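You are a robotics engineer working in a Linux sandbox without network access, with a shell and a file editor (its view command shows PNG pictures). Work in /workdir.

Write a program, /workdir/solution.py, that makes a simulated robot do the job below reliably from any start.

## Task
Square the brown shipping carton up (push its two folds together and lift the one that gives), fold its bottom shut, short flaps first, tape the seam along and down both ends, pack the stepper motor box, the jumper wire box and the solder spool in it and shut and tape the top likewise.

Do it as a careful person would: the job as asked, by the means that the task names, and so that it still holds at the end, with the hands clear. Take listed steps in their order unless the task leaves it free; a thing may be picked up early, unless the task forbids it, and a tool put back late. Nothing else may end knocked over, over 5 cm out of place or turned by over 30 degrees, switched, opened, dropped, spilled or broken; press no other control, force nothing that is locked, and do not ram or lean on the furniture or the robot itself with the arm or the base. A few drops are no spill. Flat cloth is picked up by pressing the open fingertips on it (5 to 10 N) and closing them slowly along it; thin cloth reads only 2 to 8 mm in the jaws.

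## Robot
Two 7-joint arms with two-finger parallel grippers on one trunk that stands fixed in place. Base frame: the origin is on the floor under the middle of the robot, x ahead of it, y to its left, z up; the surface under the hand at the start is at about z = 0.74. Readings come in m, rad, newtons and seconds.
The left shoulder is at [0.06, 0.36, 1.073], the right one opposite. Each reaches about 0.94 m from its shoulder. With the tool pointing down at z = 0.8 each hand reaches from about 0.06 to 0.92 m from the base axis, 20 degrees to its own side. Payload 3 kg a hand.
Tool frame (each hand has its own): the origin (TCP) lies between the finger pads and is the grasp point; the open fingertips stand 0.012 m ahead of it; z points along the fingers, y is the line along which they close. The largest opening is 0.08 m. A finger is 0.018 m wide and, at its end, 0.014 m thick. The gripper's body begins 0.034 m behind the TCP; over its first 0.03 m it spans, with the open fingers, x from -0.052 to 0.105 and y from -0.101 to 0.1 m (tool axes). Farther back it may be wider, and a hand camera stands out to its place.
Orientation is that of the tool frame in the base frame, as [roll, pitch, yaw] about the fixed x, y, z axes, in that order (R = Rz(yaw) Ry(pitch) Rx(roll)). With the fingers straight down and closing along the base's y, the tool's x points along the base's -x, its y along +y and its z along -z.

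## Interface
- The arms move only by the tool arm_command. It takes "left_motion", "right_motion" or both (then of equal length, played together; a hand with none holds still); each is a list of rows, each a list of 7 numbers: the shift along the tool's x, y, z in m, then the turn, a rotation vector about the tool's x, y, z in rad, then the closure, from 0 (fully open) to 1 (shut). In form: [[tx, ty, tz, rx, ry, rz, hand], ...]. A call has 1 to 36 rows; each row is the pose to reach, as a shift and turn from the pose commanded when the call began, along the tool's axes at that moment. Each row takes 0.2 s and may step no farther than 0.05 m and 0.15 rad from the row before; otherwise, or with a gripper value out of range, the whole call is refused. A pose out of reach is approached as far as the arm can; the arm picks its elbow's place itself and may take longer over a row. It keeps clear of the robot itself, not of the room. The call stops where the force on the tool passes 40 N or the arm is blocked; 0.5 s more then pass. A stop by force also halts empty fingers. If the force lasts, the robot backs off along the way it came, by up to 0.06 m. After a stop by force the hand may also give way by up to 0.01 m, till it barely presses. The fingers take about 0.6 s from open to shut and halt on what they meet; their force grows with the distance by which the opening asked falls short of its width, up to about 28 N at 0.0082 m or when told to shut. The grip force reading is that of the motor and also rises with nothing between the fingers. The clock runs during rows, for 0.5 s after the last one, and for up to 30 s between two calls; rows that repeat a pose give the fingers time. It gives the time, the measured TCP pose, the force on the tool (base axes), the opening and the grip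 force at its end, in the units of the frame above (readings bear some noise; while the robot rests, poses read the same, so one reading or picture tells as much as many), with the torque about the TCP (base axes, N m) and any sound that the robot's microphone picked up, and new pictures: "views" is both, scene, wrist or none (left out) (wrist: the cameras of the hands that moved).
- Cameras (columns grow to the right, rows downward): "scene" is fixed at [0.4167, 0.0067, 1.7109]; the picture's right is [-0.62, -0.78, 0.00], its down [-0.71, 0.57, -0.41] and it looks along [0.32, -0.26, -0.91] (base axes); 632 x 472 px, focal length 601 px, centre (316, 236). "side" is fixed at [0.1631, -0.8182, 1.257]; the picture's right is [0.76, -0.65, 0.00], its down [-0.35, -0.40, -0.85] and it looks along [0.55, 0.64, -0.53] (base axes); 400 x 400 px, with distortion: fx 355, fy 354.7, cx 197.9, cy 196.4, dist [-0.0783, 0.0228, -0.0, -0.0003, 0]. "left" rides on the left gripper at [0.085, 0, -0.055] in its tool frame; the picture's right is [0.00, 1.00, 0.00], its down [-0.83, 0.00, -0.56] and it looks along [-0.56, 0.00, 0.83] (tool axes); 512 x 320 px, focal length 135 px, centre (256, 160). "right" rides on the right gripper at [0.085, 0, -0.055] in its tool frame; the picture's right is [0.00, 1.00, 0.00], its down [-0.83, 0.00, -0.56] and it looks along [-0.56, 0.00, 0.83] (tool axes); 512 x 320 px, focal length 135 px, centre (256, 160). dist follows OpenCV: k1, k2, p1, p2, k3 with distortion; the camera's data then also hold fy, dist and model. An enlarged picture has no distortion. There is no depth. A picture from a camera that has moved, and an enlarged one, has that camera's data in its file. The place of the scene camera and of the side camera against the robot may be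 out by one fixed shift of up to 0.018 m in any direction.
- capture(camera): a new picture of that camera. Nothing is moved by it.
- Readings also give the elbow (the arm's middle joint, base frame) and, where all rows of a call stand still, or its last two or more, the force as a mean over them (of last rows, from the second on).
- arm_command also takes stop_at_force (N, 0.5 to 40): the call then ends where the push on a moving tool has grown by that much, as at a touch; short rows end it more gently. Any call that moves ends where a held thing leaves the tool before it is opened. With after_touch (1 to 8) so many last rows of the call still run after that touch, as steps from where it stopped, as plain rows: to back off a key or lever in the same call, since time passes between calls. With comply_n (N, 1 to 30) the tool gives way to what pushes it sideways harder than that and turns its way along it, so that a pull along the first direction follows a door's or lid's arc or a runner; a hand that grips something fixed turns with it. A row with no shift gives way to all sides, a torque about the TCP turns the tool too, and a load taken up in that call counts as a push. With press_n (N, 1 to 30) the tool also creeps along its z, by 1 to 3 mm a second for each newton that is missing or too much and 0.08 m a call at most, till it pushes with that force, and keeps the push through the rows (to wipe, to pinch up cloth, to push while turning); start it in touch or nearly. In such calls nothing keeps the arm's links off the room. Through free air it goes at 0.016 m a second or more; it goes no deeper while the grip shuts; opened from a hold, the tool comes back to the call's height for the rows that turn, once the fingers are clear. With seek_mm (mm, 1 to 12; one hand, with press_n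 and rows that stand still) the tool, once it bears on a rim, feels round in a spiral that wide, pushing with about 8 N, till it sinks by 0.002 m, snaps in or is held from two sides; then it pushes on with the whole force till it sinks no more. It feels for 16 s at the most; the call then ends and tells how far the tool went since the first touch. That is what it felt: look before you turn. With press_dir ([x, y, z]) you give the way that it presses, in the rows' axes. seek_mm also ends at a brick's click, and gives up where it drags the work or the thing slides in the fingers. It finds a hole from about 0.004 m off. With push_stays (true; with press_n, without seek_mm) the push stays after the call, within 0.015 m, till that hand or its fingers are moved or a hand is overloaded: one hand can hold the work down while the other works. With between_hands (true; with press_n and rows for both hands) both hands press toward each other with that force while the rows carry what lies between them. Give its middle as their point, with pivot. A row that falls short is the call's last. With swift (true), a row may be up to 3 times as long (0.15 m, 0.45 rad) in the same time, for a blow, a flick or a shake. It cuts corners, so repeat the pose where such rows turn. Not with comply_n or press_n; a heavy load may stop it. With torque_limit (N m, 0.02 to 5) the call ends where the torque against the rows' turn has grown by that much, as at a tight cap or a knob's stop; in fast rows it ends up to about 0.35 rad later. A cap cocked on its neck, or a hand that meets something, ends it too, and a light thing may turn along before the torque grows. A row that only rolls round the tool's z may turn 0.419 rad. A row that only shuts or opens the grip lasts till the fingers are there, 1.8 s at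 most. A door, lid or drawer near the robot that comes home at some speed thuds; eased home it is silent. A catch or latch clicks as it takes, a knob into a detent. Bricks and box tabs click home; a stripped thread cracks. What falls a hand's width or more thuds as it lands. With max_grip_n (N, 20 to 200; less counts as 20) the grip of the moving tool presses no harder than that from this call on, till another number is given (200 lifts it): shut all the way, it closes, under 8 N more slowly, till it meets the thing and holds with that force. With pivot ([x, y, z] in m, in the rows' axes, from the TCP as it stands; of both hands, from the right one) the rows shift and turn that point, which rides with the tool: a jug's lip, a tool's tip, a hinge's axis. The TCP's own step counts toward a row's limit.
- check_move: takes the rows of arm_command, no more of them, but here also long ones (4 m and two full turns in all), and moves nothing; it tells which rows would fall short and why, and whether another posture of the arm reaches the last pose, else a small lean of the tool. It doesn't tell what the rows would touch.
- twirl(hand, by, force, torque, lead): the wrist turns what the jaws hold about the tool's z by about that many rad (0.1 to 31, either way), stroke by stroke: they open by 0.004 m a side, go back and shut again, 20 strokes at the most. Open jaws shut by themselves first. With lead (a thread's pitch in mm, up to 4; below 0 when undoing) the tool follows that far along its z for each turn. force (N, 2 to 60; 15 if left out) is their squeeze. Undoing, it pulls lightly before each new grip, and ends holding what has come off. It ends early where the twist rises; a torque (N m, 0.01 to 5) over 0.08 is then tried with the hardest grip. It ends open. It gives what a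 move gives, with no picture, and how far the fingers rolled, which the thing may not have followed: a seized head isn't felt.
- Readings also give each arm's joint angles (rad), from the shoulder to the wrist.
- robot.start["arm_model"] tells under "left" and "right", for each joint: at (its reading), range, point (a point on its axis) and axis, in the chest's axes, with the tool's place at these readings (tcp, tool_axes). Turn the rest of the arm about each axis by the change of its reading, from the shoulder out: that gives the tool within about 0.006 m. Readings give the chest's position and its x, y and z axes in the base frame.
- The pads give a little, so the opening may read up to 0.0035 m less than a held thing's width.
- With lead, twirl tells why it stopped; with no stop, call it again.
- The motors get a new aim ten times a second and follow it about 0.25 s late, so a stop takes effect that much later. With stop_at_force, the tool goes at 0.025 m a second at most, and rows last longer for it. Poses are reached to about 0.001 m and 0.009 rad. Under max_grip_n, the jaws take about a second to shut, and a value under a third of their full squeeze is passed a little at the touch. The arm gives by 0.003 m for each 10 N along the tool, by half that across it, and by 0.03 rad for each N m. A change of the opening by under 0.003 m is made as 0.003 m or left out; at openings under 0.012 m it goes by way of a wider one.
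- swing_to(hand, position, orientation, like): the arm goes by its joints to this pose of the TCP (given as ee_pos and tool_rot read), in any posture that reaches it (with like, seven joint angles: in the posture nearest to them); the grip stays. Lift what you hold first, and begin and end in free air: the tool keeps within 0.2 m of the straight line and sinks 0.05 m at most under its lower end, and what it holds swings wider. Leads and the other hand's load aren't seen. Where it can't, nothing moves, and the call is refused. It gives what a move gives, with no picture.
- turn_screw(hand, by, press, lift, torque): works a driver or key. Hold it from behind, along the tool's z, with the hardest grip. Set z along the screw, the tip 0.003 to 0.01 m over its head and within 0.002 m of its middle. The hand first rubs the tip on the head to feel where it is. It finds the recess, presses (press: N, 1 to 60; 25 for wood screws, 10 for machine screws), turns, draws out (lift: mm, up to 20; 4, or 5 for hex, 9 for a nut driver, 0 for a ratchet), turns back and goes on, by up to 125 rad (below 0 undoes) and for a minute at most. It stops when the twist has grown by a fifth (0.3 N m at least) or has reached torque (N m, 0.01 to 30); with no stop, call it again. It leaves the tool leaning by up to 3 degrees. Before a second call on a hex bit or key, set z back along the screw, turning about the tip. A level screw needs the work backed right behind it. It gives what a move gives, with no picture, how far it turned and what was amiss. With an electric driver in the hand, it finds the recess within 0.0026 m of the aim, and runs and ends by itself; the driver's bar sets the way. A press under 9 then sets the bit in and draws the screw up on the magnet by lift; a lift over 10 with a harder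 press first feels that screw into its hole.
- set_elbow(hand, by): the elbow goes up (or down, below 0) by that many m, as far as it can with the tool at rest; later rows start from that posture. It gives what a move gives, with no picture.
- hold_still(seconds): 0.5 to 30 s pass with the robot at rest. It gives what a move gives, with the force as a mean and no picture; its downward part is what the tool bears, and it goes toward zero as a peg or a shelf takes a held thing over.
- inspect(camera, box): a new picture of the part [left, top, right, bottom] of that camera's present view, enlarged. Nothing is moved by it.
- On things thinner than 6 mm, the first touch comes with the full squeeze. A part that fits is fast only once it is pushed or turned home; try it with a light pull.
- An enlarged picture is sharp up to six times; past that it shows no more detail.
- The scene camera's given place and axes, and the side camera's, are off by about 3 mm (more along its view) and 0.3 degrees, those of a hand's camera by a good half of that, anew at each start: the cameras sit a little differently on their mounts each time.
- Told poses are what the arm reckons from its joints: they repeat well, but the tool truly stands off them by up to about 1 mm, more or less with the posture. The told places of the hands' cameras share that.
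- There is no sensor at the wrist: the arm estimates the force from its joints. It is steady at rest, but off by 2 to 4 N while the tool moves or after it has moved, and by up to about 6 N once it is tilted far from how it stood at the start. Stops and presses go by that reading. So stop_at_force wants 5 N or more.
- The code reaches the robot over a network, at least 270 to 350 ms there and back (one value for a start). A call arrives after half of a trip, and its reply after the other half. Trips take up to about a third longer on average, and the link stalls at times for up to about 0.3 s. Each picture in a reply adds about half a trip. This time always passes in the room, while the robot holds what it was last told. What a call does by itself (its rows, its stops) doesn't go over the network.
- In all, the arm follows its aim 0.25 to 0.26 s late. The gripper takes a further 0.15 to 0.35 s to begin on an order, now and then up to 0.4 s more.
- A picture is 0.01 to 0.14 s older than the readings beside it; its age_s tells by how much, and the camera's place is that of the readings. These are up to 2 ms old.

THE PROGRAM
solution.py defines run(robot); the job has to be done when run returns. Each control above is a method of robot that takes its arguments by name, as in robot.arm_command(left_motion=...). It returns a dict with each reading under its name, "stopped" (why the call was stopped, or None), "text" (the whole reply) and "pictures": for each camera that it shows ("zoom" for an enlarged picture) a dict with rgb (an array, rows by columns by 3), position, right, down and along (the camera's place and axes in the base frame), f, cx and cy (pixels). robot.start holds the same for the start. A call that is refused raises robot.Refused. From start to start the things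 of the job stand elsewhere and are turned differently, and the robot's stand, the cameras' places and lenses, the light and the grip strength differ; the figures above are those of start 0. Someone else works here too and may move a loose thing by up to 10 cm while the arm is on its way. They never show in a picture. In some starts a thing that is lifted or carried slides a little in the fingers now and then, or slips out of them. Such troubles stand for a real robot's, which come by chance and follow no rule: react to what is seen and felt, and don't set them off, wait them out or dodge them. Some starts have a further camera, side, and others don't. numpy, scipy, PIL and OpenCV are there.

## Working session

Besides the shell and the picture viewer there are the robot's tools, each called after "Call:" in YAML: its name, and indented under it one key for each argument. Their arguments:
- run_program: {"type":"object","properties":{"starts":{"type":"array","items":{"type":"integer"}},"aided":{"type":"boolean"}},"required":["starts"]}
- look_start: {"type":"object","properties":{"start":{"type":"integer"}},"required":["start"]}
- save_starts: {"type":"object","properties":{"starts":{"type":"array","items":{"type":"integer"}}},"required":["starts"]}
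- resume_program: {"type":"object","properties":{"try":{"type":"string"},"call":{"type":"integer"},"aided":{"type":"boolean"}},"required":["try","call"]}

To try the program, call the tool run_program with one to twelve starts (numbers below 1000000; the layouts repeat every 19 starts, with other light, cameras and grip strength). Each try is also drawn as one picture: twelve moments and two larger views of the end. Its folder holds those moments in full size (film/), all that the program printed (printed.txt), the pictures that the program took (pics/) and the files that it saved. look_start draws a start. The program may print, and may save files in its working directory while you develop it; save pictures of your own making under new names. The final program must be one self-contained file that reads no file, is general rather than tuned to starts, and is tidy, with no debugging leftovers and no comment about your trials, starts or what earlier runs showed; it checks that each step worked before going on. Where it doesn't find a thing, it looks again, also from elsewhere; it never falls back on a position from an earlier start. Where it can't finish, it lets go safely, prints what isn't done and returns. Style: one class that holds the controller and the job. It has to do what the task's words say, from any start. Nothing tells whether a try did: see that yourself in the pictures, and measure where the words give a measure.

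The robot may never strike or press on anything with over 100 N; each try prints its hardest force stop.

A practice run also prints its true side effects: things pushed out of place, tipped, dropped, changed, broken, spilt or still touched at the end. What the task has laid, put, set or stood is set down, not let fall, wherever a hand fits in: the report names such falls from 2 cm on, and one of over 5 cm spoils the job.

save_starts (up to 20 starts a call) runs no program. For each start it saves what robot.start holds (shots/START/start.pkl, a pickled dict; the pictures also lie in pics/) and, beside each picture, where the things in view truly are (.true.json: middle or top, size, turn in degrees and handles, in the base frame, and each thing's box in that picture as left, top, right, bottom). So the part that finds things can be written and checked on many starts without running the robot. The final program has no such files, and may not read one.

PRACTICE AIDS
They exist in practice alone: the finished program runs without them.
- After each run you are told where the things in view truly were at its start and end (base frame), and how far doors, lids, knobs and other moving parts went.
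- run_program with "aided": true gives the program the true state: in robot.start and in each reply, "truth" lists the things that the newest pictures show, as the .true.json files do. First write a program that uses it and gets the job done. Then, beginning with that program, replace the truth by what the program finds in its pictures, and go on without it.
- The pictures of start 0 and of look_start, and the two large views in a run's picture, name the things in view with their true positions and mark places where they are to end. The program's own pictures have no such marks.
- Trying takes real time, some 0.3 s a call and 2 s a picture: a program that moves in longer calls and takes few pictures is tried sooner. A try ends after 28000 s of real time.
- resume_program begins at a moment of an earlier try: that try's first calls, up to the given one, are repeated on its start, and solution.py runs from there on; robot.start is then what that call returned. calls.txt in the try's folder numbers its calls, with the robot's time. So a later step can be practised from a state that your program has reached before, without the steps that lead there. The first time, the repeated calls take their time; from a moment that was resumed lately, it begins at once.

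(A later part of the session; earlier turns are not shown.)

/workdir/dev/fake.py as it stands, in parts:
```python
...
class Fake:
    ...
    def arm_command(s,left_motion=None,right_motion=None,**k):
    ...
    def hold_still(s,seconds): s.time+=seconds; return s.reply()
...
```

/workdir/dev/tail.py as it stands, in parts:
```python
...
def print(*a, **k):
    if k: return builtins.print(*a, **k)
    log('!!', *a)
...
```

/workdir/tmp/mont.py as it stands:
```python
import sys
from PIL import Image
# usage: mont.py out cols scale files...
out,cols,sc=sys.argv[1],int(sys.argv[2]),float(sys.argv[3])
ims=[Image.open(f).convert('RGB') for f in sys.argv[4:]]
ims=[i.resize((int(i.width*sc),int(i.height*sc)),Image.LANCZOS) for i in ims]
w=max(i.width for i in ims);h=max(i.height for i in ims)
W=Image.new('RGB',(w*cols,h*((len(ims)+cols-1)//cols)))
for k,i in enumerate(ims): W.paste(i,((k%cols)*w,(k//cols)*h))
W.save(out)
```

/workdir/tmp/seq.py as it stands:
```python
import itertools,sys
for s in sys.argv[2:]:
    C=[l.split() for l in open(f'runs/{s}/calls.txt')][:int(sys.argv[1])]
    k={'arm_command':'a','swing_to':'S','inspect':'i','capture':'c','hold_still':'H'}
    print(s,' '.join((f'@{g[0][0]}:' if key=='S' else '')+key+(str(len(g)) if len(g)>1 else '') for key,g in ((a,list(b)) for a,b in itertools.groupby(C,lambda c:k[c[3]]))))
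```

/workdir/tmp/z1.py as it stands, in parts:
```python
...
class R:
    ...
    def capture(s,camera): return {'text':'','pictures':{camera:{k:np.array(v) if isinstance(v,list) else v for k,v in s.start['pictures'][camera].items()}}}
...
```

```bash
cd /workdir; sed -n 1140,1490p solution.py; python3 tmp/seq.py 200 132_start1061 132_start1062
```

```text
            boxes = self.things_besides(mover) + carton
            grasps = filter(None, (self.best_grasp(mover, boxes, lean) for lean in LEANS))
            if any(self.best_grasp(name, rest, lean) for lean in LEANS):
                plans = [(*self.best_spot(mover, boxes, grasp[1], aside), grasp) for grasp in grasps]
                _, place, yaw, grasp = max(plans, key=lambda plan: plan[0], default=(None,) * 4)
                if place is not None and (mover == name or np.linalg.norm(place - self.items[mover][0]) > 0.025):
                    return (mover, (place, self.items[mover][1] + yaw - grasp[0]),
                            partial(self.shift_item, mover, grasp, (place, yaw), boxes))
        return None

    def plan_slide(self, name, carton):
        """A move that draws a thing that can't be gripped where it lies to an easier place; or None."""
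        (place, yaw), boxes = self.items[name], self.things_besides(name) + carton
        shifts = np.array([rot(Z, way) @ X * length for way in range(0, 360, 15) for length in (0.03, 0.06, 0.09, 0.12)])
        shifts = shifts[(place + shifts)[:, 1] < max(place[1], 0.21) + 0.001]
        tracks = place + shifts[:, None] * np.linspace(0.2, 1, 5)[:, None]
        room = np.min([distance(outline(name, tracks, yaw), box) for box in boxes], axis=(0, 2, 3))
        gain = np.max([ease('left', place + shifts + grip_height(name), yaw + turn, lean, boxes)
                       for turn, lean in product(range(0, 360, SYMMETRY[name]), (0, 25))], axis=0)
        for shift in shifts[np.argsort(np.linalg.norm(shifts, axis=1) / 50 - gain - np.minimum(room, 0.005) * 20)[:8]]:
            if pose := best_press(place + Z * SIZES[name][2], shift, boxes):
                return name, (place + shift, yaw), partial(self.slide_item, name, shift, *pose)
        return None

    def make_way(self, waiting, carton, aside):
        """Plans moves, each (thing, its new pose, action), until no thing is waiting any more, and makes the first."""
        items, plans = self.items, []
        for order in permutations(waiting()):
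            self.items, moves = dict(items), []
            while (names := [name for name in (*order, *STACK) if name in waiting()]) and len(moves) < 7:
                move = self.plan_shift(names[0], carton, aside) or self.plan_slide(names[0], carton)
                if not move:
                    break
                moves.append(move)
                self.items[move[0]] = move[1]
            plans += [(bool(names), len(moves), moves[0])] if moves else []
            if not names and len(moves) <= len(order):
                break
        self.items = items
        if not plans:
            raise RuntimeError('a thing to pack is out of reach')
        name, pose, action = min(plans, key=lambda plan: plan[:2])[2]
        action()
        self.items[name] = pose

    def uncover(self, name):
        """Lifts the open carton aside and draws out the thing that lay under its flap."""
        (place, yaw), across = self.items[name], rot(Z, STATION_YAW) @ Y
        shift = across * np.sign((place - STATION) @ across) * 0.08
        boxes = [(centre - shift - X * 0.02, *rest) for centre, *rest in OPEN_CARTON]
        self.swivel(*self.find_standing(RIM_UPRIGHT, (0, SPREAD))[:2], RIM_UPRIGHT, boxes[0][0])
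        self.go_home()
        if pose := best_press(place + Z * SIZES[name][2], shift, boxes + self.things_besides(name)):
            self.slide_item(name, shift, *pose)
            self.items[name] = place + shift, yaw

    def slide_item(self, name, shift, hand, yaw, lean):
        """Presses a hand's fingertips on a thing and draws it over the table."""
        point = self.items[name][0] + unit(shift) * 0.008 + Z * SIZES[name][2]
        press, back = touching(point, Z, down(yaw, lean), 0.85) - Z * 0.003, down(yaw, lean) @ Z * -0.09
        self.reach_in(hand, self.turning(hand, press + back + Z * 0.12, yaw, lean) + [(press + back, None, 0.85)])
        self.expect(name, *self.items[name])
        press = press + self.confirm([hand], 0.015)
        self.move_hand(hand, [(press + back / 6, None, None, 0.07), (press, None, None, 0.015),
                              (press + shift, None, None, 0.05), (press + shift + back / 3,), (press + shift + Z * 0.2,)])

    def take_item(self, name, yaw, lean):
        """Looks at a thing from close by, grips it and lifts it a little."""
        place, first = self.items[name]
        model = partial(placed, HUES[name], height=place[2] - TABLE)
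        self.reach_in('left', self.turning('left', np.r_[place[:2], CARRY_HEIGHT], yaw, lean)
                      + [(place + grip_height(name) + Z * 0.065, None, 0)])
        (x, y, seen), sure = self.measure(model, (*place[:2], first), first_steps(name), ['left'])
        turn = wrap(seen - first, SYMMETRY[name])
        if sure > 0.45:
            self.items[name] = np.array([x, y, place[2]]), seen
        if sure <= 0.45 or np.hypot(x - place[0], y - place[1]) > 0.012 or abs(turn) > 10:
            self.corrected = name if sure > 0.45 else None
            raise RuntimeError(f'the {name} is not where it was seen')
        tcp = self.items[name][0] + grip_height(name)
        self.move(left=[(tcp + Z * 0.065, down(yaw + turn, lean)), (tcp + Z * 0.03,), (tcp, None, None, 0.06)])
        self.taken = tcp, yaw + turn, lean
        self.seize('left', 20)
        self.carry('left', [(tcp + Z * 0.02, None, None, 0.05)])

    def set_down(self, tcp):
        """Lowers the thing in the left hand until it stands. The fingers open only a little, so as not to jam against flaps."""
        self.move(left=(tcp - Z * 0.006,), speed=0.02, stop_at_force=6, may_stop=True)
        self.release('left', 1 - (self.gap('left') + 0.008) / OPENING)
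        self.move(left=[self.shifted('left', Z * 0.03) + (None, None, 0.06), (np.r_[tcp[:2], CARRY_HEIGHT], None, 0)])

    def put_item_back(self):
        tcp, yaw, lean = self.taken
        above = np.r_[self.aim['left'][0][:2], CARRY_HEIGHT]
        self.carry('left', [(above,)] + self.turning('left', np.r_[tcp[:2], CARRY_HEIGHT], yaw, lean, lean, above)
                   + [(tcp + Z * 0.02, None, None, 0.1)])
        self.set_down(tcp)

    def shift_item(self, name, grasp, spot, boxes):
        """Carries a thing to a spot, no higher than it has to."""
        self.take_item(name, *grasp)
        start, end = self.items[name][0], spot[0]
        track = np.linspace(start, end, 30)
        in_line = [box[2][2] for box in boxes if distance(track, box).min() < 0.13]
        lift = grip_height(name) + Z * (max(in_line, default=0) + 0.018)
        self.carry('left', [(start + lift,)] + self.turning('left', end + lift, spot[1], grasp[1], grasp[1], start + lift)
                   + [(end + grip_height(name) + Z * 0.015, None, None, 0.1)])
        self.set_down(end + grip_height(name))

    def slot(self, name):
        """Where a thing belongs in the carton."""
        return self.carton[0] + rot(Z, self.carton[1]) @ Y * STACK[name][0] + Z * STACK[name][1]

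    def lower_into(self, name):
        """Carries the thing in the left hand into the carton."""
        tcp, lean = self.slot(name) + grip_height(name), STACK[name][2]
        above = np.r_[self.aim['left'][0][:2], CARRY_HEIGHT]
        self.carry('left', [(above,)]
                   + self.turning('left', np.r_[tcp[:2], CARRY_HEIGHT], self.carton[1] - 90, lean, self.taken[2], above))
        self.carry('left', [(tcp + Z * 0.075, None, None, 0.15), (tcp + Z * 0.045, None, None, 0.04)])
        self.set_down(tcp)

    def find_inside(self, name):
        """Looks down into the carton. Gives the thing's (place, yaw) if it lies in there."""
        (centre, yaw), slot = self.carton, self.slot(name)
        model, steps = partial(placed, LOOKS[name]), (*first_steps(name), 0)
        self.move(left=self.turning('left', np.r_[slot[:2], CARRY_HEIGHT], yaw - 90, STACK[name][2]))
        found, sure = self.measure(model, [(*slot[:2], yaw + turn, slot[2] - TABLE) for turn in range(0, 360, 90)], steps, ['left'])
        if sure < 0.65:
            floors = [(0.0035 + 0.03 * layer,) for layer in range(list(STACK).index(name) + 1)]
            found, sure = self.search(model, floors, steps, 'left', (), (centre, yaw, (LENGTH, WIDTH, HEIGHT)))
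        if sure > (0.6 if name == STEPPER else 0.25):           # the stepper box has its colours in common with the others
            return np.r_[found[:2], TABLE + found[3]], found[2]
        return None

    # ------------------------------------------------------------------ the job
    # Each stage first looks. It tells True if it sees its work done, and otherwise works on it.

    def lay_ready(self):
        """Moves the things out of the way, and then the flat carton into place."""
        centre, angle = self.flat = self.find_flat(self.flat)
        self.align_scene_camera(centre, angle)
        path = flat_path(centre, angle)
        self.flat_lane = [(*pose, (FLAT_LENGTH, FLAT_WIDTH, 0.013)) for pose in path + flat_path(*path[-1])]
        self.find_items(STACK, ['scene', 'left'])
        self.go_home()
        self.expect(FLAT, centre, angle)
        if self.in_the_way():
            self.make_way(self.in_the_way, self.flat_lane[:1], aside=True)
        elif abs(angle - 90) < 6 and np.linalg.norm(centre - FLAT_PLACE) < 0.012:
            return True
        elif np.linalg.norm((centre - SHOULDER)[:2]) > 0.77:
            self.drag_flat(centre, TURNING_PLACE)
            self.flat = TURNING_PLACE, angle
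        else:
            self.turn_flat(centre, angle)
            self.flat = path[-1]

    def square_carton(self):
        offset = X * (FLAT_LENGTH - LENGTH) / 2
        if self.lying is not None:
            middle, angle, wall = self.find_lying()
            if wall > 68:
                return True
            if wall > 12:
                return self.square_up(middle - rot(Z, angle) @ offset, angle, int(wall))
        if self.lay_ready():
            centre, angle = self.flat
            self.lying = (*(centre + rot(Z, angle) @ (offset + X * 0.015))[:2], angle, 80)
            self.square_up(centre, angle)

    def turn_bottom_up(self):
        if self.carton:
            with suppress(LookupError):
                return bool(self.find_standing(RIM_BOTTOM_UP, (0, 0)))
        middle, angle, wall = self.find_lying()
        self.carton = None
        middle = middle - rot(Z, angle) @ X * WIDTH * cos(wall) / 2 + Z * 0.0785
        self.roll_over(middle, angle - 90, 0.113, Z * 0.042, STATION + Z * 0.126, 0, 0.165, 0)
        self.carton = STATION, 90

    def line_up(self, goal, rim, *flaps):
        """Brings the open carton into place. Until its bottom is taped, it has to be held square too."""
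        centre, yaw, skew, _, _ = self.find_standing(rim, *flaps)
        if abs(yaw - STATION_YAW) < 6 and np.linalg.norm(centre - goal) < 0.02 and (abs(skew) < 6 or self.taped):
            return True
        self.swivel(centre, yaw, rim, goal)

    def open_wide(self):
        if self.line_up(STATION, RIM_UPRIGHT, (0, 0), (0, SPREAD)):
            return self.found[-1] < -35 or self.spread_long_flaps(*self.carton, RIM_UPRIGHT)

    def shut_short_flaps(self, rim, long):
        centre, yaw, _, short, _ = self.find_standing(rim, (0, long), (88, long))
        if short > 55:
            return True
        self.fold_short_flaps(centre, yaw, rim)

    def shut_long_flaps(self, rim, long):
        centre, yaw, _, _, long = self.find_standing(rim, (88, long), (88, 42))
        if long > 25:
            return True
        self.fold_long_flaps(centre, yaw, rim, int(long) - 6)

    def find_folded(self, rim):
        return self.find_standing(rim, (88, 40), (88, 88))

    def lay_gun_ready(self, rim):
        """A gun that has fallen is drawn into the open, laid on its plate and turned so that it can be gripped."""
        centre, turned, *_ = self.find_folded(rim)
        carton = [(centre, turned, (LENGTH + 0.01, WIDTH + 0.01, rim - TABLE + 0.02))]
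        place, yaw, turn, pitch = self.find_gun(['scene', 'right'], self.sought(*self.found)[0][1])
        if not turn and place[1] < -0.34 and abs(yaw - GUN_YAW) < 45:
            return True
        if turn % 180:
            if pitch < -35 or hand_clearance(place + Z * 0.108, down(30 + wrap(yaw - 30, 180)), carton) > -0.01:
                return self.topple_gun(place, yaw, turn, pitch)
        elif np.linalg.norm(place - CLEARING) < 0.05:
            return self.flip_gun(place, yaw) if turn else self.steer_gun(place, yaw)
        else:
            goal = CLEARING if place[1] < -0.28 else np.r_[np.clip(place[0], 0.38, 0.77), place[1] - 0.16, TABLE]
            if pose := best_press(place + Z * 0.052, goal - place, carton):
                return self.slide_gun(place, goal, *pose)
        if np.linalg.norm(centre - TAPING_PLACE) > 0.07:
            raise RuntimeError('the tape gun is out of reach')
        self.go_home()
        self.shift_carton(rim, self.find_folded(rim)[0] + unit(centre - place) * 0.05)

    def tape_seam(self, rim):
        if not self.lay_gun_ready(rim):
            return False
        if self.taped == rim:
            shift, turn = (np.linalg.norm(now - first) for now, first in zip(self.gun, self.gun_home))
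            if shift > 0.025 or turn > 15:
                self.take_gun()
                return self.put_gun_back()
        self.go_home()
        centre, yaw, _, _, long = self.find_folded(rim)
        if long > 75 and self.taped == rim:
            return True
        if not ready_for_tape(centre, yaw, rim):
            return self.shift_carton(rim, TAPING_PLACE)
        self.hold_flaps_shut(centre, yaw, rim)
        self.take_gun()
        self.run_tape(centre, yaw, rim)
        self.put_gun_back()
        self.move(left=self.shifted('left', Z * 0.1))

    def turn_upright(self):
        centre, yaw, *_ = self.find_standing(RIM_BOTTOM_UP, (90, 90))
        self.roll_over(centre + Z * 0.126, yaw, 0.078, 0 * Z, STATION + Z * 0.113, STATION_YAW, 0.182, 15)
        self.expect(ON_END, STATION, STATION_YAW)
        self.roll_over(STATION + Z * 0.113, STATION_YAW, 0.078, Z * 0.01 - X * 0.03, STATION + Z * 0.052, STATION_YAW, 0.14, 15)
        self.carton = STATION, STATION_YAW
        self.go_home()
        return bool(self.find_standing(RIM_UPRIGHT, (0, 0)))

    def pack(self, name):
        if not self.open_wide():
            return False
        if self.brought != name:
            self.find_items(self.items, ['scene', 'left'], self.sought(*self.found)[0][1])
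            self.go_home()
            along, across, _ = abs((self.items[name][0] - STATION) @ rot(Z, STATION_YAW))
            if along < 0.13 and across < 0.165:
                return self.uncover(name)
            grasp = self.packing_grasp(name)
            if not grasp:
                return self.make_way(lambda: [] if self.packing_grasp(name) else [name], OPEN_CARTON, aside=False)
            self.take_item(name, *grasp)
            self.brought = name
            self.lower_into(name)
        inside = self.find_inside(name)
        if not inside:
            self.brought = None
            return False
        along, across, _ = (inside[0] - self.slot(name)) @ rot(Z, self.carton[1])
        if name == JUMPER or abs(across) < 0.009 or abs(along) > 0.014:
            del self.items[name]
            return True
        self.items[name] = inside
        self.take_item(name, self.carton[1] - 90, np.interp(STACK[name][0] + across, *zip(STACK[STEPPER][::2], STACK[SPOOL][::2])))
        self.lower_into(name)

    def stages(self):
        closing = {rim: [(f"fold the {end}'s short flaps", partial(self.shut_short_flaps, rim, long)),
                         (f"fold the {end}'s long flaps", partial(self.shut_long_flaps, rim, long)),
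                         (f'tape the {end}', partial(self.tape_seam, rim))]
                   for rim, long, end in ((RIM_BOTTOM_UP, 0, 'bottom'), (RIM_UPRIGHT, SPREAD, 'top'))}
        return [('square the carton up', self.square_carton),
                ('turn it bottom up', self.turn_bottom_up),
                ('line it up', partial(self.line_up, TAPING_PLACE, RIM_BOTTOM_UP, (0, 0))),
                *closing[RIM_BOTTOM_UP],
                ('turn it upright', self.turn_upright),
                ("open the top's long flaps", self.open_wide),
                *((f'pack the {name}', partial(self.pack, name)) for name in STACK),
                *closing[RIM_UPRIGHT]]

    def back_off(self):
        """Sets down what the hands hold and takes them clear."""
        for hand, put_back in (('right', self.put_gun_back), ('left', self.put_item_back)) * 2:
            if self.holds(hand):
                with suppress(RuntimeError):
                    put_back()
        for hand in filter(self.holds, SIDES):
            self.move_hand(hand, (np.r_[self.aim[hand][0][:2], TABLE + TIP],), stop_at_force=8, may_stop=True)
        self.loaded.clear()
        self.move(**{hand: [(None, None, 0)] * 3 + [self.shifted(hand, Z * 0.1 * (self.aim[hand][0][2] < 1.03))] for hand in SIDES},
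                  may_stop=True)
        self.go_home()

    def see_through(self, stage):
        troubles = 0
        for _ in range(40):
            try:
                self.go_home()
                if stage():
                    return
            except (RuntimeError, self.robot.Refused) as trouble:
                print(f'Starting over, since {trouble}.')
                troubles += 4 if 'force' in str(trouble) or 'blocked' in str(trouble) else 1
                if troubles > 12:
                    break
                self.back_off()
        raise RuntimeError('it failed again and again')

    def do_job(self):
        stages = self.stages()
        try:
            self.go_home()
            self.learn_cameras()
            while stages:
                self.see_through(stages[0][1])
                del stages[0]
            self.go_home()
        except Exception as trouble:
            with suppress(RuntimeError, self.robot.Refused):
                self.back_off()
            print(f'Stopped, since {trouble}. Not done:', '; '.join(name for name, _ in stages) or 'taking the hands home')


def run(robot):
    CartonPacker(robot).do_job()
132_start1061 a @2:S2 c3 a c3 i3 a c2 i2 a c2 i2 a c2 i2 a i a8 @39:S2 i9 a i a8 @60:S2 i9 a i a2 @75:S2 i9 a i a8 @96:S2 i9 a i3 a3 @114:S i9 a i3 a4 @132:S2 i9 a i3 a5 H a3 @156:S2 i6 a i3 a7 @175:S2 i6 a i3 a6 @193:S2 i6
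132_start1062 a @2:S2 c3 a c3 i3 a c2 i2 a c2 i2 a c2 i2 a i a8 @39:S2 i9 a i a8 @60:S2 i9 a i a8 @81:S2 i9 a i3 a4 @100:S2 i9 a i3 a4 @119:S2 i9 a i3 a5 H a3 @143:S2 i6 a i3 a7 @162:S2 i6 a i3 a6 @180:S2 i6 a i3 a3 H a2 @198:S2 i
```

```bash
cd /workdir; python3 tmp/seq.py 700 132_start1061 132_start1063; tail -3 runs/132_start1061/calls.txt
```

```text
132_start1061 a @2:S2 c3 a c3 i3 a c2 i2 a c2 i2 a c2 i2 a i a8 @39:S2 i9 a i a8 @60:S2 i9 a i a2 @75:S2 i9 a i a8 @96:S2 i9 a i3 a3 @114:S i9 a i3 a4 @132:S2 i9 a i3 a5 H a3 @156:S2 i6 a i3 a7 @175:S2 i6 a i3 a6 @193:S2 i6 a i3 a3 H a2 @211:S2 i6 a i3 a5 @228:S2 i6 a c2 i5 a i3 a3 i a4 c a c a19 @278:S2 i11 a i3 a7 i3 a7 @312:S2 i6 a i3 a4 @328:S2 i12 a i a9 i a @355:S2 i7 a i a9 i a @377:S2 i5 a i a4 @390:S2 i5 a i a9 i a @410:S2 i3 a i3 a3 H a2 @425:S2 i6 a i3 a5 @442:S2 i11 a i3 a3 i a4 c a c a19 @489:S2 i8
132_start1063 a @2:S2 c3 a c3 i3 a c2 i2 a c2 i2 a c2 i2 a i a8 @39:S2 i9 a i a8 @60:S2 i9 a i a8 @81:S2 i9 a i3 a3 @99:S i9 a i3 a4 @117:S2 i9 a i3 a5 H a3 @141:S2 i6 a i3 a7 @160:S2 i6 a i3 a6 @178:S2 i6 a i3 a3 H a2 @196:S2 i6 a i3 a5 @213:S2 i6 a c2 i5 a i3 a3 i a4 c a c a18 @262:S2 i11 a i3 a7 i3 a7 @296:S2 i6 a i3 a4 @312:S2 i12 a i a9 i a @339:S2 i7 a i a9 i a @361:S2 i5 a i a9 i a @381:S2 i3 a i3 a3 H a2 @396:S2 i6 a i3 a5 @413:S2 i11 a i3 a3 i a4 c a c a18 @459:S2 i8
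496 886.7 s inspect
497 887.3 s inspect
498 887.8 s inspect
```

View /workdir/runs/132_start1061/film.png

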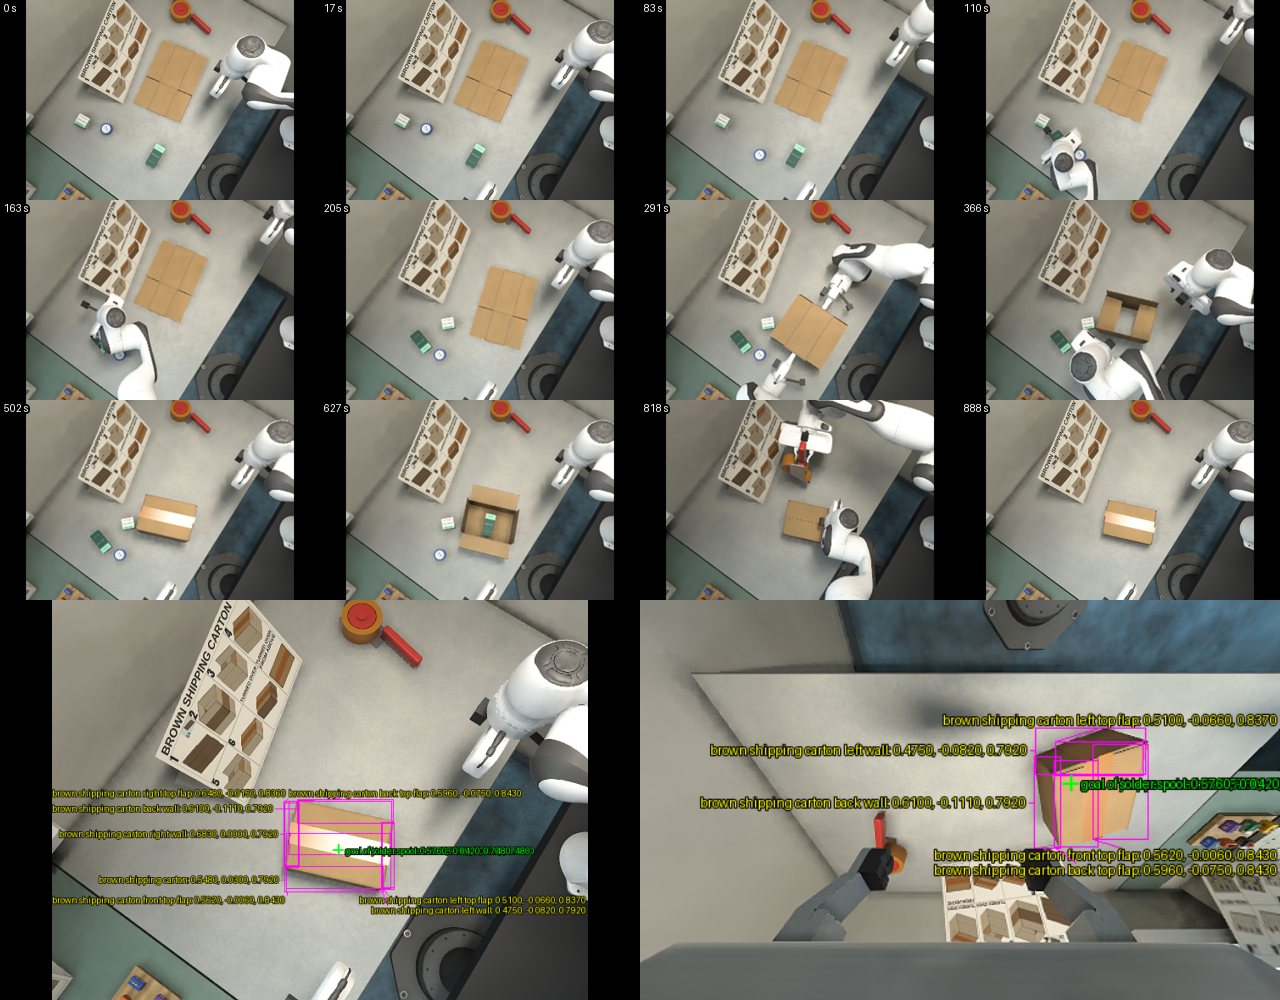

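```bash
cd /workdir; sed -n 376,412p runs/132_start1061/calls.txt | awk '{printf "%s:%s:%s  ", $1,$2,substr($4,1,3)}'; echo; python3 - <<'EOF'
import glob,cv2,numpy as np
d='runs/132_start1061'
fs=sorted(glob.glob(d+'/pics/*.png'),key=lambda f:int(f.split('/')[-1].split('_')[0]))[4:]
C=[l.split() for l in open(d+'/calls.txt')]; pc=[int(c[0]) for c in C if c[3] in('inspect','capture')]; P=dict(zip(pc,fs))
sel=[n for n in pc if 378<n<402]
print([(n,P[n].split('/')[-1]) for n in sel])
ims=[]
for n in sel:
    im=cv2.resize(cv2.imread(P[n]),(360,270)); im=np.uint8(255*(im/255.)**.7); cv2.putText(im,str(n),(3,16),0,.55,(0,255,255),2); ims.append(im)
ims+=[ims[0]*0]*(-len(ims)%4)
cv2.imwrite('tmp/a.jpg',np.vstack([np.hstack(ims[i:i+4]) for i in range(0,len(ims),4)]),[1,90])
EOF
cat dev/j.py | head -60; cat dev/build.sh
```

```text
376:656.8:arm  377:658.9:swi  378:660.2:swi  379:660.5:ins  380:661.1:ins  381:661.6:ins  382:663.4:ins  383:664.0:ins  384:670.1:arm  385:670.5:ins  386:672.5:arm  387:674.1:arm  388:677.4:arm  389:679.2:arm  390:683.0:swi  391:685.1:swi  392:685.5:ins  393:686.0:ins  394:686.6:ins  395:688.5:ins  396:689.1:ins  397:694.5:arm  398:694.9:ins  399:696.9:arm  400:699.1:arm  401:700.3:arm  402:703.6:arm  403:706.0:arm  404:709.5:arm  405:711.1:arm  406:713.2:arm  407:714.2:arm  408:714.6:ins  409:717.5:arm  410:720.4:swi  411:721.7:swi  412:722.0:ins  
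[(379, '417_zoom.png'), (380, '419_zoom.png'), (381, '420_zoom.png'), (382, '421_zoom.png'), (383, '422_zoom.png'), (385, '424_zoom.png'), (392, '431_zoom.png'), (393, '432_zoom.png'), (394, '433_zoom.png'), (395, '434_zoom.png'), (396, '435_zoom.png'), (398, '437_zoom.png')]
def main(b): b.job()
#!/bin/bash
# build.sh exp.py [try call] : dev build of solution.py
cd /workdir
python3 - "$@" <<'P'
import sys,glob,pickle
s=''.join(open(f).read() for f in sorted(glob.glob('src/[0-9]_*.py')))
R={}
if len(sys.argv)>2:
    st=pickle.load(open(sorted(glob.glob(f'runs/{sys.argv[2]}*/states.pkl'),key=len)[0],'rb')); n=int(sys.argv[3]); R={'n':n,'state':st[n]}
s+=f'\n\nRESUME={R!r}\n'+open('dev/tail.py').read()+open(sys.argv[1]).read()
open('solution.py','w').write(s); compile(s,'s','exec')
P
```

View /workdir/tmp/a.jpg

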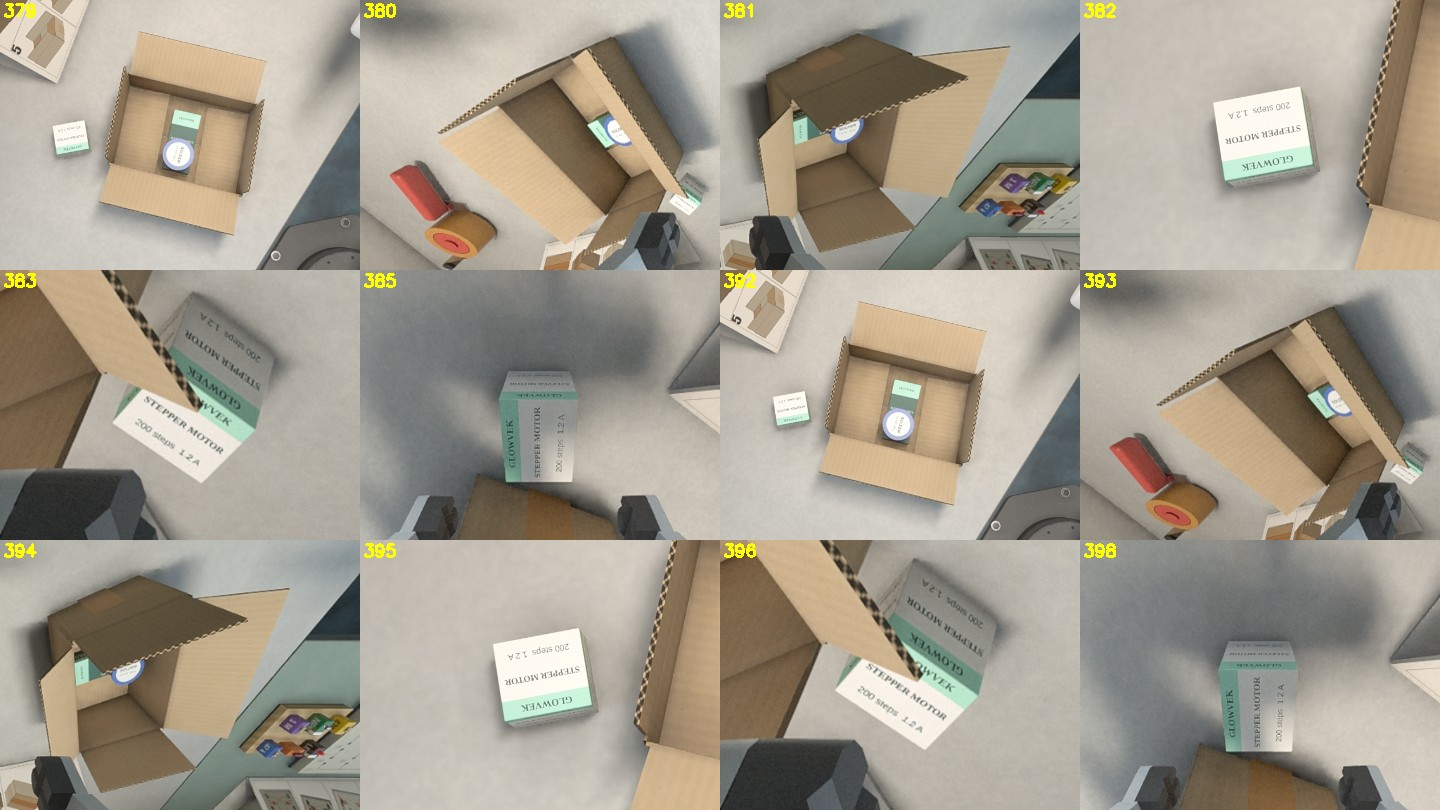

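```bash
cd /workdir; cat > solution.py <<'EOF'
import numpy as np
def run(robot):
    s=robot.start
    print(s['text'][:1500])
    robot.capture(camera='scene')
    robot.capture(camera='right')
    robot.capture(camera='left')
    try: robot.capture(camera='side')
    except Exception as e: print(e)
    print(robot.hold_still(seconds=0.5)['text'][:900])
EOF
```

```text
(no output)
```

Call:
resume_program:
  try: "132_start1061"
  call: 386

```text
start 1061: the program ran to its end; ended at 676 s after 5 calls; force stops 0; side effects: none; picture: runs/133_start1061/film.png
truly, at the start (base frame, m): brown shipping carton middle [0.681, -0.16, 0.742], turned -80.0 degrees; stepper motor box middle [0.925, 0.18, 0.764], turned 6.0 degrees; brown shipping carton inside top [0.637, -0.168, 0.818], turned -80.0 degrees; jumper wire box middle [0.548, 0.119, 0.755], turned -176.0 degrees; solder spool middle [0.813, 0.147, 0.755], turned 143.0 degrees; brown shipping carton back bottom flap middle [0.62, -0.324, 0.751], turned to 0.0 degrees (shut 90.0, open 0.0); brown shipping carton front bottom flap middle [0.594, -0.176, 0.742], turned to 0.0 degrees (shut 90.0, open 0.0); brown shipping carton left bottom flap middle [0.591, -0.141, 0.748], turned to 0.0 degrees (shut 90.0, open 0.0); brown shipping carton back wall middle [0.708, -0.308, 0.751], turned to 178.0 degrees (shut 90.0, open 0.0); brown shipping carton left wall middle [0.675, -0.126, 0.748], turned to 2.0 degrees (shut 90.0, open 0.0); brown shipping carton back top flap middle [0.795, -0.292, 0.751], turned to 0.0 degrees (shut 90.0, open 0.0); brown shipping carton front top flap middle [0.769, -0.145, 0.742], turned to 0.0 degrees (shut 90.0, open 0.0); brown shipping carton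 left top flap middle [0.758, -0.111, 0.748], turned to 0.0 degrees (shut 90.0, open 0.0); transistor block middle [0.712, 0.52, 0.766], turned -90.0 degrees; purple resistor block middle [0.712, 0.468, 0.765], turned -90.0 degrees
truly, at the end (base frame, m): brown shipping carton middle [0.549, 0.03, 0.792], turned 21.0 degrees; stepper motor box middle [0.739, 0.068, 0.764], turned 45.0 degrees; brown shipping carton inside top [0.576, -0.042, 0.748], turned 21.0 degrees; jumper wire box middle [0.577, -0.036, 0.759], turned -159.0 degrees; solder spool middle [0.569, -0.011, 0.789], turned 108.0 degrees; brown shipping carton right wall middle [0.684, -0.001, 0.792], turned to 87.5 degrees (shut 90.0, open 0.0); brown shipping carton right bottom flap middle [0.649, -0.016, 0.747], turned to 91.6 degrees (shut 90.0, open 0.0); brown shipping carton right top flap middle [0.684, -0.001, 0.877], turned to -0.0 degrees (shut 90.0, open 0.0); brown shipping carton front bottom flap middle [0.563, -0.006, 0.742], turned to 90.3 degrees (shut 90.0, open 0.0); brown shipping carton back bottom flap middle [0.596, -0.076, 0.742], turned to 90.3 degrees (shut 90.0, open 0.0); brown shipping carton front top flap middle [0.538, 0.06, 0.864], turned to -56.2 degrees (shut 90.0, open 0.0); brown shipping carton back wall middle [0.61, -0.111, 0.792], turned to 92.5 degrees (shut 90.0, open 0.0); brown shipping carton back top flap middle [0.621, -0.141, 0.865], turned to -55.6 degrees (shut 90.0, open 0.0); brown shipping carton left bottom flap middle [0.51, -0.065, 0.746], turned to 90.1 degrees (shut 90.0, open 0.0); brown shipping carton left wall middle [0.475, -0.08, 0.792], turned to 87.5 degrees (shut 90.0, open 0.0); brown shipping carton left top flap middle [0.475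, -0.08, 0.877], turned to 0.0 degrees (shut 90.0, open 0.0)
truly, parts that move: brown shipping carton back bottom flap turns from 90 (shut) to 0 (open) degrees: 0 at the start, 0 to 90.4 on the way, 90.3 at the end; brown shipping carton front bottom flap turns from 90 (shut) to 0 (open) degrees: 0 at the start, 0 to 90.4 on the way, 90.3 at the end; brown shipping carton left bottom flap turns from 90 (shut) to 0 (open) degrees: 0 at the start, 0 to 154.7 on the way, 90.1 at the end; brown shipping carton back wall turns from 90 (shut) to 0 (open) degrees: 178 at the start, 50 to 178 on the way, 92.5 at the end; brown shipping carton left wall turns from 90 (shut) to 0 (open) degrees: 2 at the start, 2 to 130 on the way, 87.5 at the end; brown shipping carton back top flap turns from 90 (shut) to 0 (open) degrees: 0 at the start, -109.6 to 1.7 on the way, -55.6 at the end; brown shipping carton front top flap turns from 90 (shut) to 0 (open) degrees: 0 at the start, -110.2 to 1 on the way, -56.2 at the end; brown shipping carton left top flap turns from 90 (shut) to 0 (open) degrees: 0 at the start, 0 to 0 on the way, 0 at the end
time_s: 672.5
left_ee_pos: [0.7393, 0.0709, 0.7827]
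left_tool_rot: [-3.14, -0.073, 0.787]
left_force: [-0.7, -2.4, -0.9]
left_wrist_torque: [0.27, -0.12, -0.01]
left_finger_gap: 0.0798
left_grasp_force: 0.1
left_joint angles: [0.208, 0.988, 0.276, 1.339, -0.401, 0.843, -1.724]
left_elbow: [0.3561, 0.2739, 1.1801]
right_ee_pos: [0.4498, -0.53, 1.0798]
right_tool_rot: [3.14, 0.002, -3.14]
right_force: [0.4, -2.1, 0.7]
right_wrist_torque: [0.21, -0.04, -0.14]
right_finger_gap: 0.08
right_grasp_force: 0.1
right_joint angles: [-0.166, -0.387, -0.229, 2.443, -0.094, 1.077, -0.335]
right_elbow: [0.0121, -0.3711, 1.3957]
left joints allow a turn about the tool's z of: [2.094, -4.363]
chest position: [-0.0002, -0.0, 1.0728]
chest axes: [[1.0, 0.0, 0.0001], [0.0, 1.0, 0.0], [-0.0001, 0.0, 1.0]]
time_s: 676.0
left_ee_pos: [0.7392, 0.0709, 0.7826]
left_tool_rot: [-3.14, -0.071, 0.787]
left_force: [-0.6, -2.3, -1.2]
left_mean force: [-0.5, -2.23, -1.15]
left_wrist_torque: [0.25, -0.11, 0.01]
left_finger_gap: 0.0798
left_grasp_force: 0.0
left_joint angles: [0.208, 0.988, 0.276, 1.339, -0.401, 0.843, -1.724]
left_elbow: [0.3562, 0.2742, 1.1811]
right_ee_pos: [0.4499, -0.53, 1.0797]
right_tool_rot: [3.14, 0.002, -3.14]
right_force: [0.7, -2.1, 0.8]
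right_mean force: [0.66, -2.1, 0.79]
right_wrist_torque: [0.17, -0.05, -0.13]
right_finger_gap: 0.08
right_grasp_force: 0.1
right_joint angles: [-0.166, -0.387, -0.229, 2.443, -0.094, 1.077, -0.335]
right_elbow: [0.013, -0.371, 1.396]
chest position: [-0.0001, -0.0, 1.0728]
chest axes: [[1.0, 0.0, 0.0], [0.0, 1.0, 0.0], [0.0, 0.0, 1.0]]
```

```bash
cd /workdir; cp solution.py tmp/probe.py; cp tmp/clean_132.py solution.py; cmp solution.py runs/132_start1061/solution.py && echo restored; ls runs/133_start1061/pics; cat dev/final.sh; python3 tmp/mont.py tmp/a.jpg 2 1.0 $(ls runs/133_start1061/pics/*.png | sort -t/ -k4 -n | tail -4)
```

```text
restored
431_scene.json
431_scene.png
432_right.json
432_right.png
433_left.json
433_left.png
434_side.json
434_side.png
#!/bin/bash
cd /workdir; cat src/[0-9]_*.py src/7_run.txt > solution.py; python3 -m py_compile solution.py; wc solution.py
```

View /workdir/tmp/a.jpg

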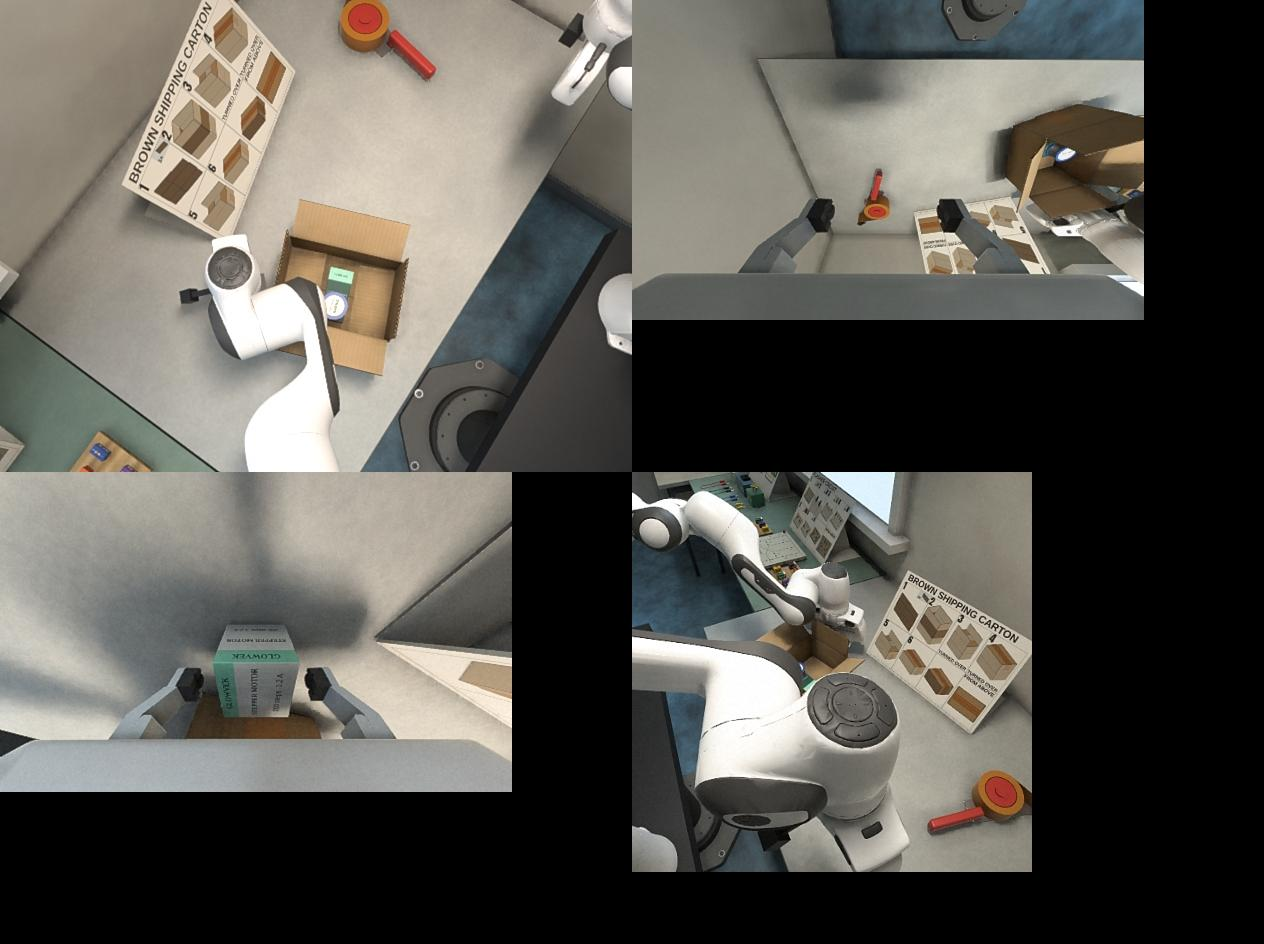

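```bash
cd /workdir; cat > solution.py <<'EOF'
import numpy as np
def run(robot):
    r=robot.arm_command(left_motion=[[0,0,0,0,0,0,1]]*2,max_grip_n=20)
    print('\n'.join(l for l in r['text'].split('\n') if not l.startswith(('right','chest'))))
    robot.capture(camera='scene')
    robot.inspect(camera='side',box=[90,60,260,230])
    r=robot.hold_still(seconds=0.5)
    print('\n'.join(l for l in r['text'].split('\n') if not l.startswith(('right','chest'))))
EOF
```

```text
(no output)
```

Call:
resume_program:
  try: "132_start1061"
  call: 386

```text
start 1061: the program ran to its end; ended at 677 s after 4 calls; force stops 1, the hardest at 40 N; side effects: boxed stepper is still touched; picture: runs/134_start1061/film.png
truly, at the start (base frame, m): brown shipping carton middle [0.681, -0.16, 0.742], turned -80.0 degrees; stepper motor box middle [0.925, 0.18, 0.764], turned 6.0 degrees; brown shipping carton inside top [0.637, -0.168, 0.818], turned -80.0 degrees; jumper wire box middle [0.548, 0.119, 0.755], turned -176.0 degrees; solder spool middle [0.813, 0.147, 0.755], turned 143.0 degrees; brown shipping carton back bottom flap middle [0.62, -0.324, 0.751], turned to 0.0 degrees (shut 90.0, open 0.0); brown shipping carton front bottom flap middle [0.594, -0.176, 0.742], turned to 0.0 degrees (shut 90.0, open 0.0); brown shipping carton left bottom flap middle [0.591, -0.141, 0.748], turned to 0.0 degrees (shut 90.0, open 0.0); brown shipping carton back wall middle [0.708, -0.308, 0.751], turned to 178.0 degrees (shut 90.0, open 0.0); brown shipping carton left wall middle [0.675, -0.126, 0.748], turned to 2.0 degrees (shut 90.0, open 0.0); brown shipping carton back top flap middle [0.795, -0.292, 0.751], turned to 0.0 degrees (shut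 90.0, open 0.0); brown shipping carton front top flap middle [0.769, -0.145, 0.742], turned to 0.0 degrees (shut 90.0, open 0.0); brown shipping carton left top flap middle [0.758, -0.111, 0.748], turned to 0.0 degrees (shut 90.0, open 0.0); transistor block middle [0.712, 0.52, 0.766], turned -90.0 degrees; purple resistor block middle [0.712, 0.468, 0.765], turned -90.0 degrees
truly, at the end (base frame, m): brown shipping carton middle [0.549, 0.03, 0.792], turned 21.0 degrees; stepper motor box middle [0.738, 0.069, 0.764], turned 45.0 degrees; brown shipping carton inside top [0.576, -0.042, 0.748], turned 21.0 degrees; jumper wire box middle [0.577, -0.036, 0.759], turned -159.0 degrees; solder spool middle [0.569, -0.011, 0.789], turned 108.0 degrees; brown shipping carton right wall middle [0.684, -0.001, 0.792], turned to 87.5 degrees (shut 90.0, open 0.0); brown shipping carton right bottom flap middle [0.649, -0.016, 0.747], turned to 91.6 degrees (shut 90.0, open 0.0); brown shipping carton right top flap middle [0.684, -0.001, 0.877], turned to -0.0 degrees (shut 90.0, open 0.0); brown shipping carton front bottom flap middle [0.563, -0.006, 0.742], turned to 90.3 degrees (shut 90.0, open 0.0); brown shipping carton back bottom flap middle [0.596, -0.076, 0.742], turned to 90.3 degrees (shut 90.0, open 0.0); brown shipping carton front top flap middle [0.538, 0.06, 0.864], turned to -56.2 degrees (shut 90.0, open 0.0); brown shipping carton back wall middle [0.61, -0.111, 0.792], turned to 92.5 degrees (shut 90.0, open 0.0); brown shipping carton back top flap middle [0.621, -0.141, 0.865], turned to -55.6 degrees (shut 90.0, open 0.0); brown shipping carton left bottom flap middle [0.51, -0.065, 0.746], turned to 90.1 degrees (shut 90.0, open 0.0); brown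 shipping carton left wall middle [0.475, -0.08, 0.792], turned to 87.5 degrees (shut 90.0, open 0.0); brown shipping carton left top flap middle [0.475, -0.08, 0.877], turned to 0.0 degrees (shut 90.0, open 0.0)
truly, parts that move: brown shipping carton back bottom flap turns from 90 (shut) to 0 (open) degrees: 0 at the start, 0 to 90.3 on the way, 90.3 at the end; brown shipping carton front bottom flap turns from 90 (shut) to 0 (open) degrees: 0 at the start, 0 to 90.3 on the way, 90.3 at the end; brown shipping carton left bottom flap turns from 90 (shut) to 0 (open) degrees: 0 at the start, 0 to 90.1 on the way, 90.1 at the end; brown shipping carton back wall turns from 90 (shut) to 0 (open) degrees: 178 at the start, 92.5 to 178 on the way, 92.5 at the end; brown shipping carton left wall turns from 90 (shut) to 0 (open) degrees: 2 at the start, 2 to 87.5 on the way, 87.5 at the end; brown shipping carton back top flap turns from 90 (shut) to 0 (open) degrees: 0 at the start, -55.6 to 0 on the way, -55.6 at the end; brown shipping carton front top flap turns from 90 (shut) to 0 (open) degrees: 0 at the start, -56.2 to 0 on the way, -56.2 at the end; brown shipping carton left top flap turns from 90 (shut) to 0 (open) degrees: 0 at the start, 0 to 0 on the way, 0 at the end
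time_s: 674.1
left_ee_pos: [0.7388, 0.071, 0.7829]
left_tool_rot: [-3.14, -0.071, 0.787]
left_force: [-1.7, -0.5, 0.1]
left_mean force: [-0.63, -2.14, 0.01]
left_wrist_torque: [0.05, -0.13, -0.09]
left_finger_gap: 0.0493
left_grasp_force: 20.3
left_joint angles: [0.208, 0.988, 0.278, 1.34, -0.401, 0.845, -1.724]
left_elbow: [0.3559, 0.2751, 1.1811]
left joints allow a turn about the tool's z of: [2.094, -4.363]
stops so far: 1, the hardest at 40 N
stopped in row 1 (left hand): the force on the tool passed its limit at 40 N (the readings are from after the stop); the commanded pose is now the measured one
time_s: 676.6
left_ee_pos: [0.7389, 0.0708, 0.7829]
left_tool_rot: [-3.14, -0.071, 0.787]
left_force: [-1.0, -1.2, -0.3]
left_mean force: [-1.75, -0.98, -0.11]
left_wrist_torque: [0.06, -0.15, -0.07]
left_finger_gap: 0.0493
left_grasp_force: 20.4
left_joint angles: [0.208, 0.988, 0.278, 1.339, -0.401, 0.845, -1.724]
left_elbow: [0.3562, 0.2741, 1.181]
stops so far: 1, the hardest at 40 N
```

```bash
cd /workdir; cp tmp/clean_132.py solution.py; echo restored
```

```text
restored
```

```bash
cd /workdir; cmp solution.py tmp/clean_132.py && echo same
```

```text
same
```

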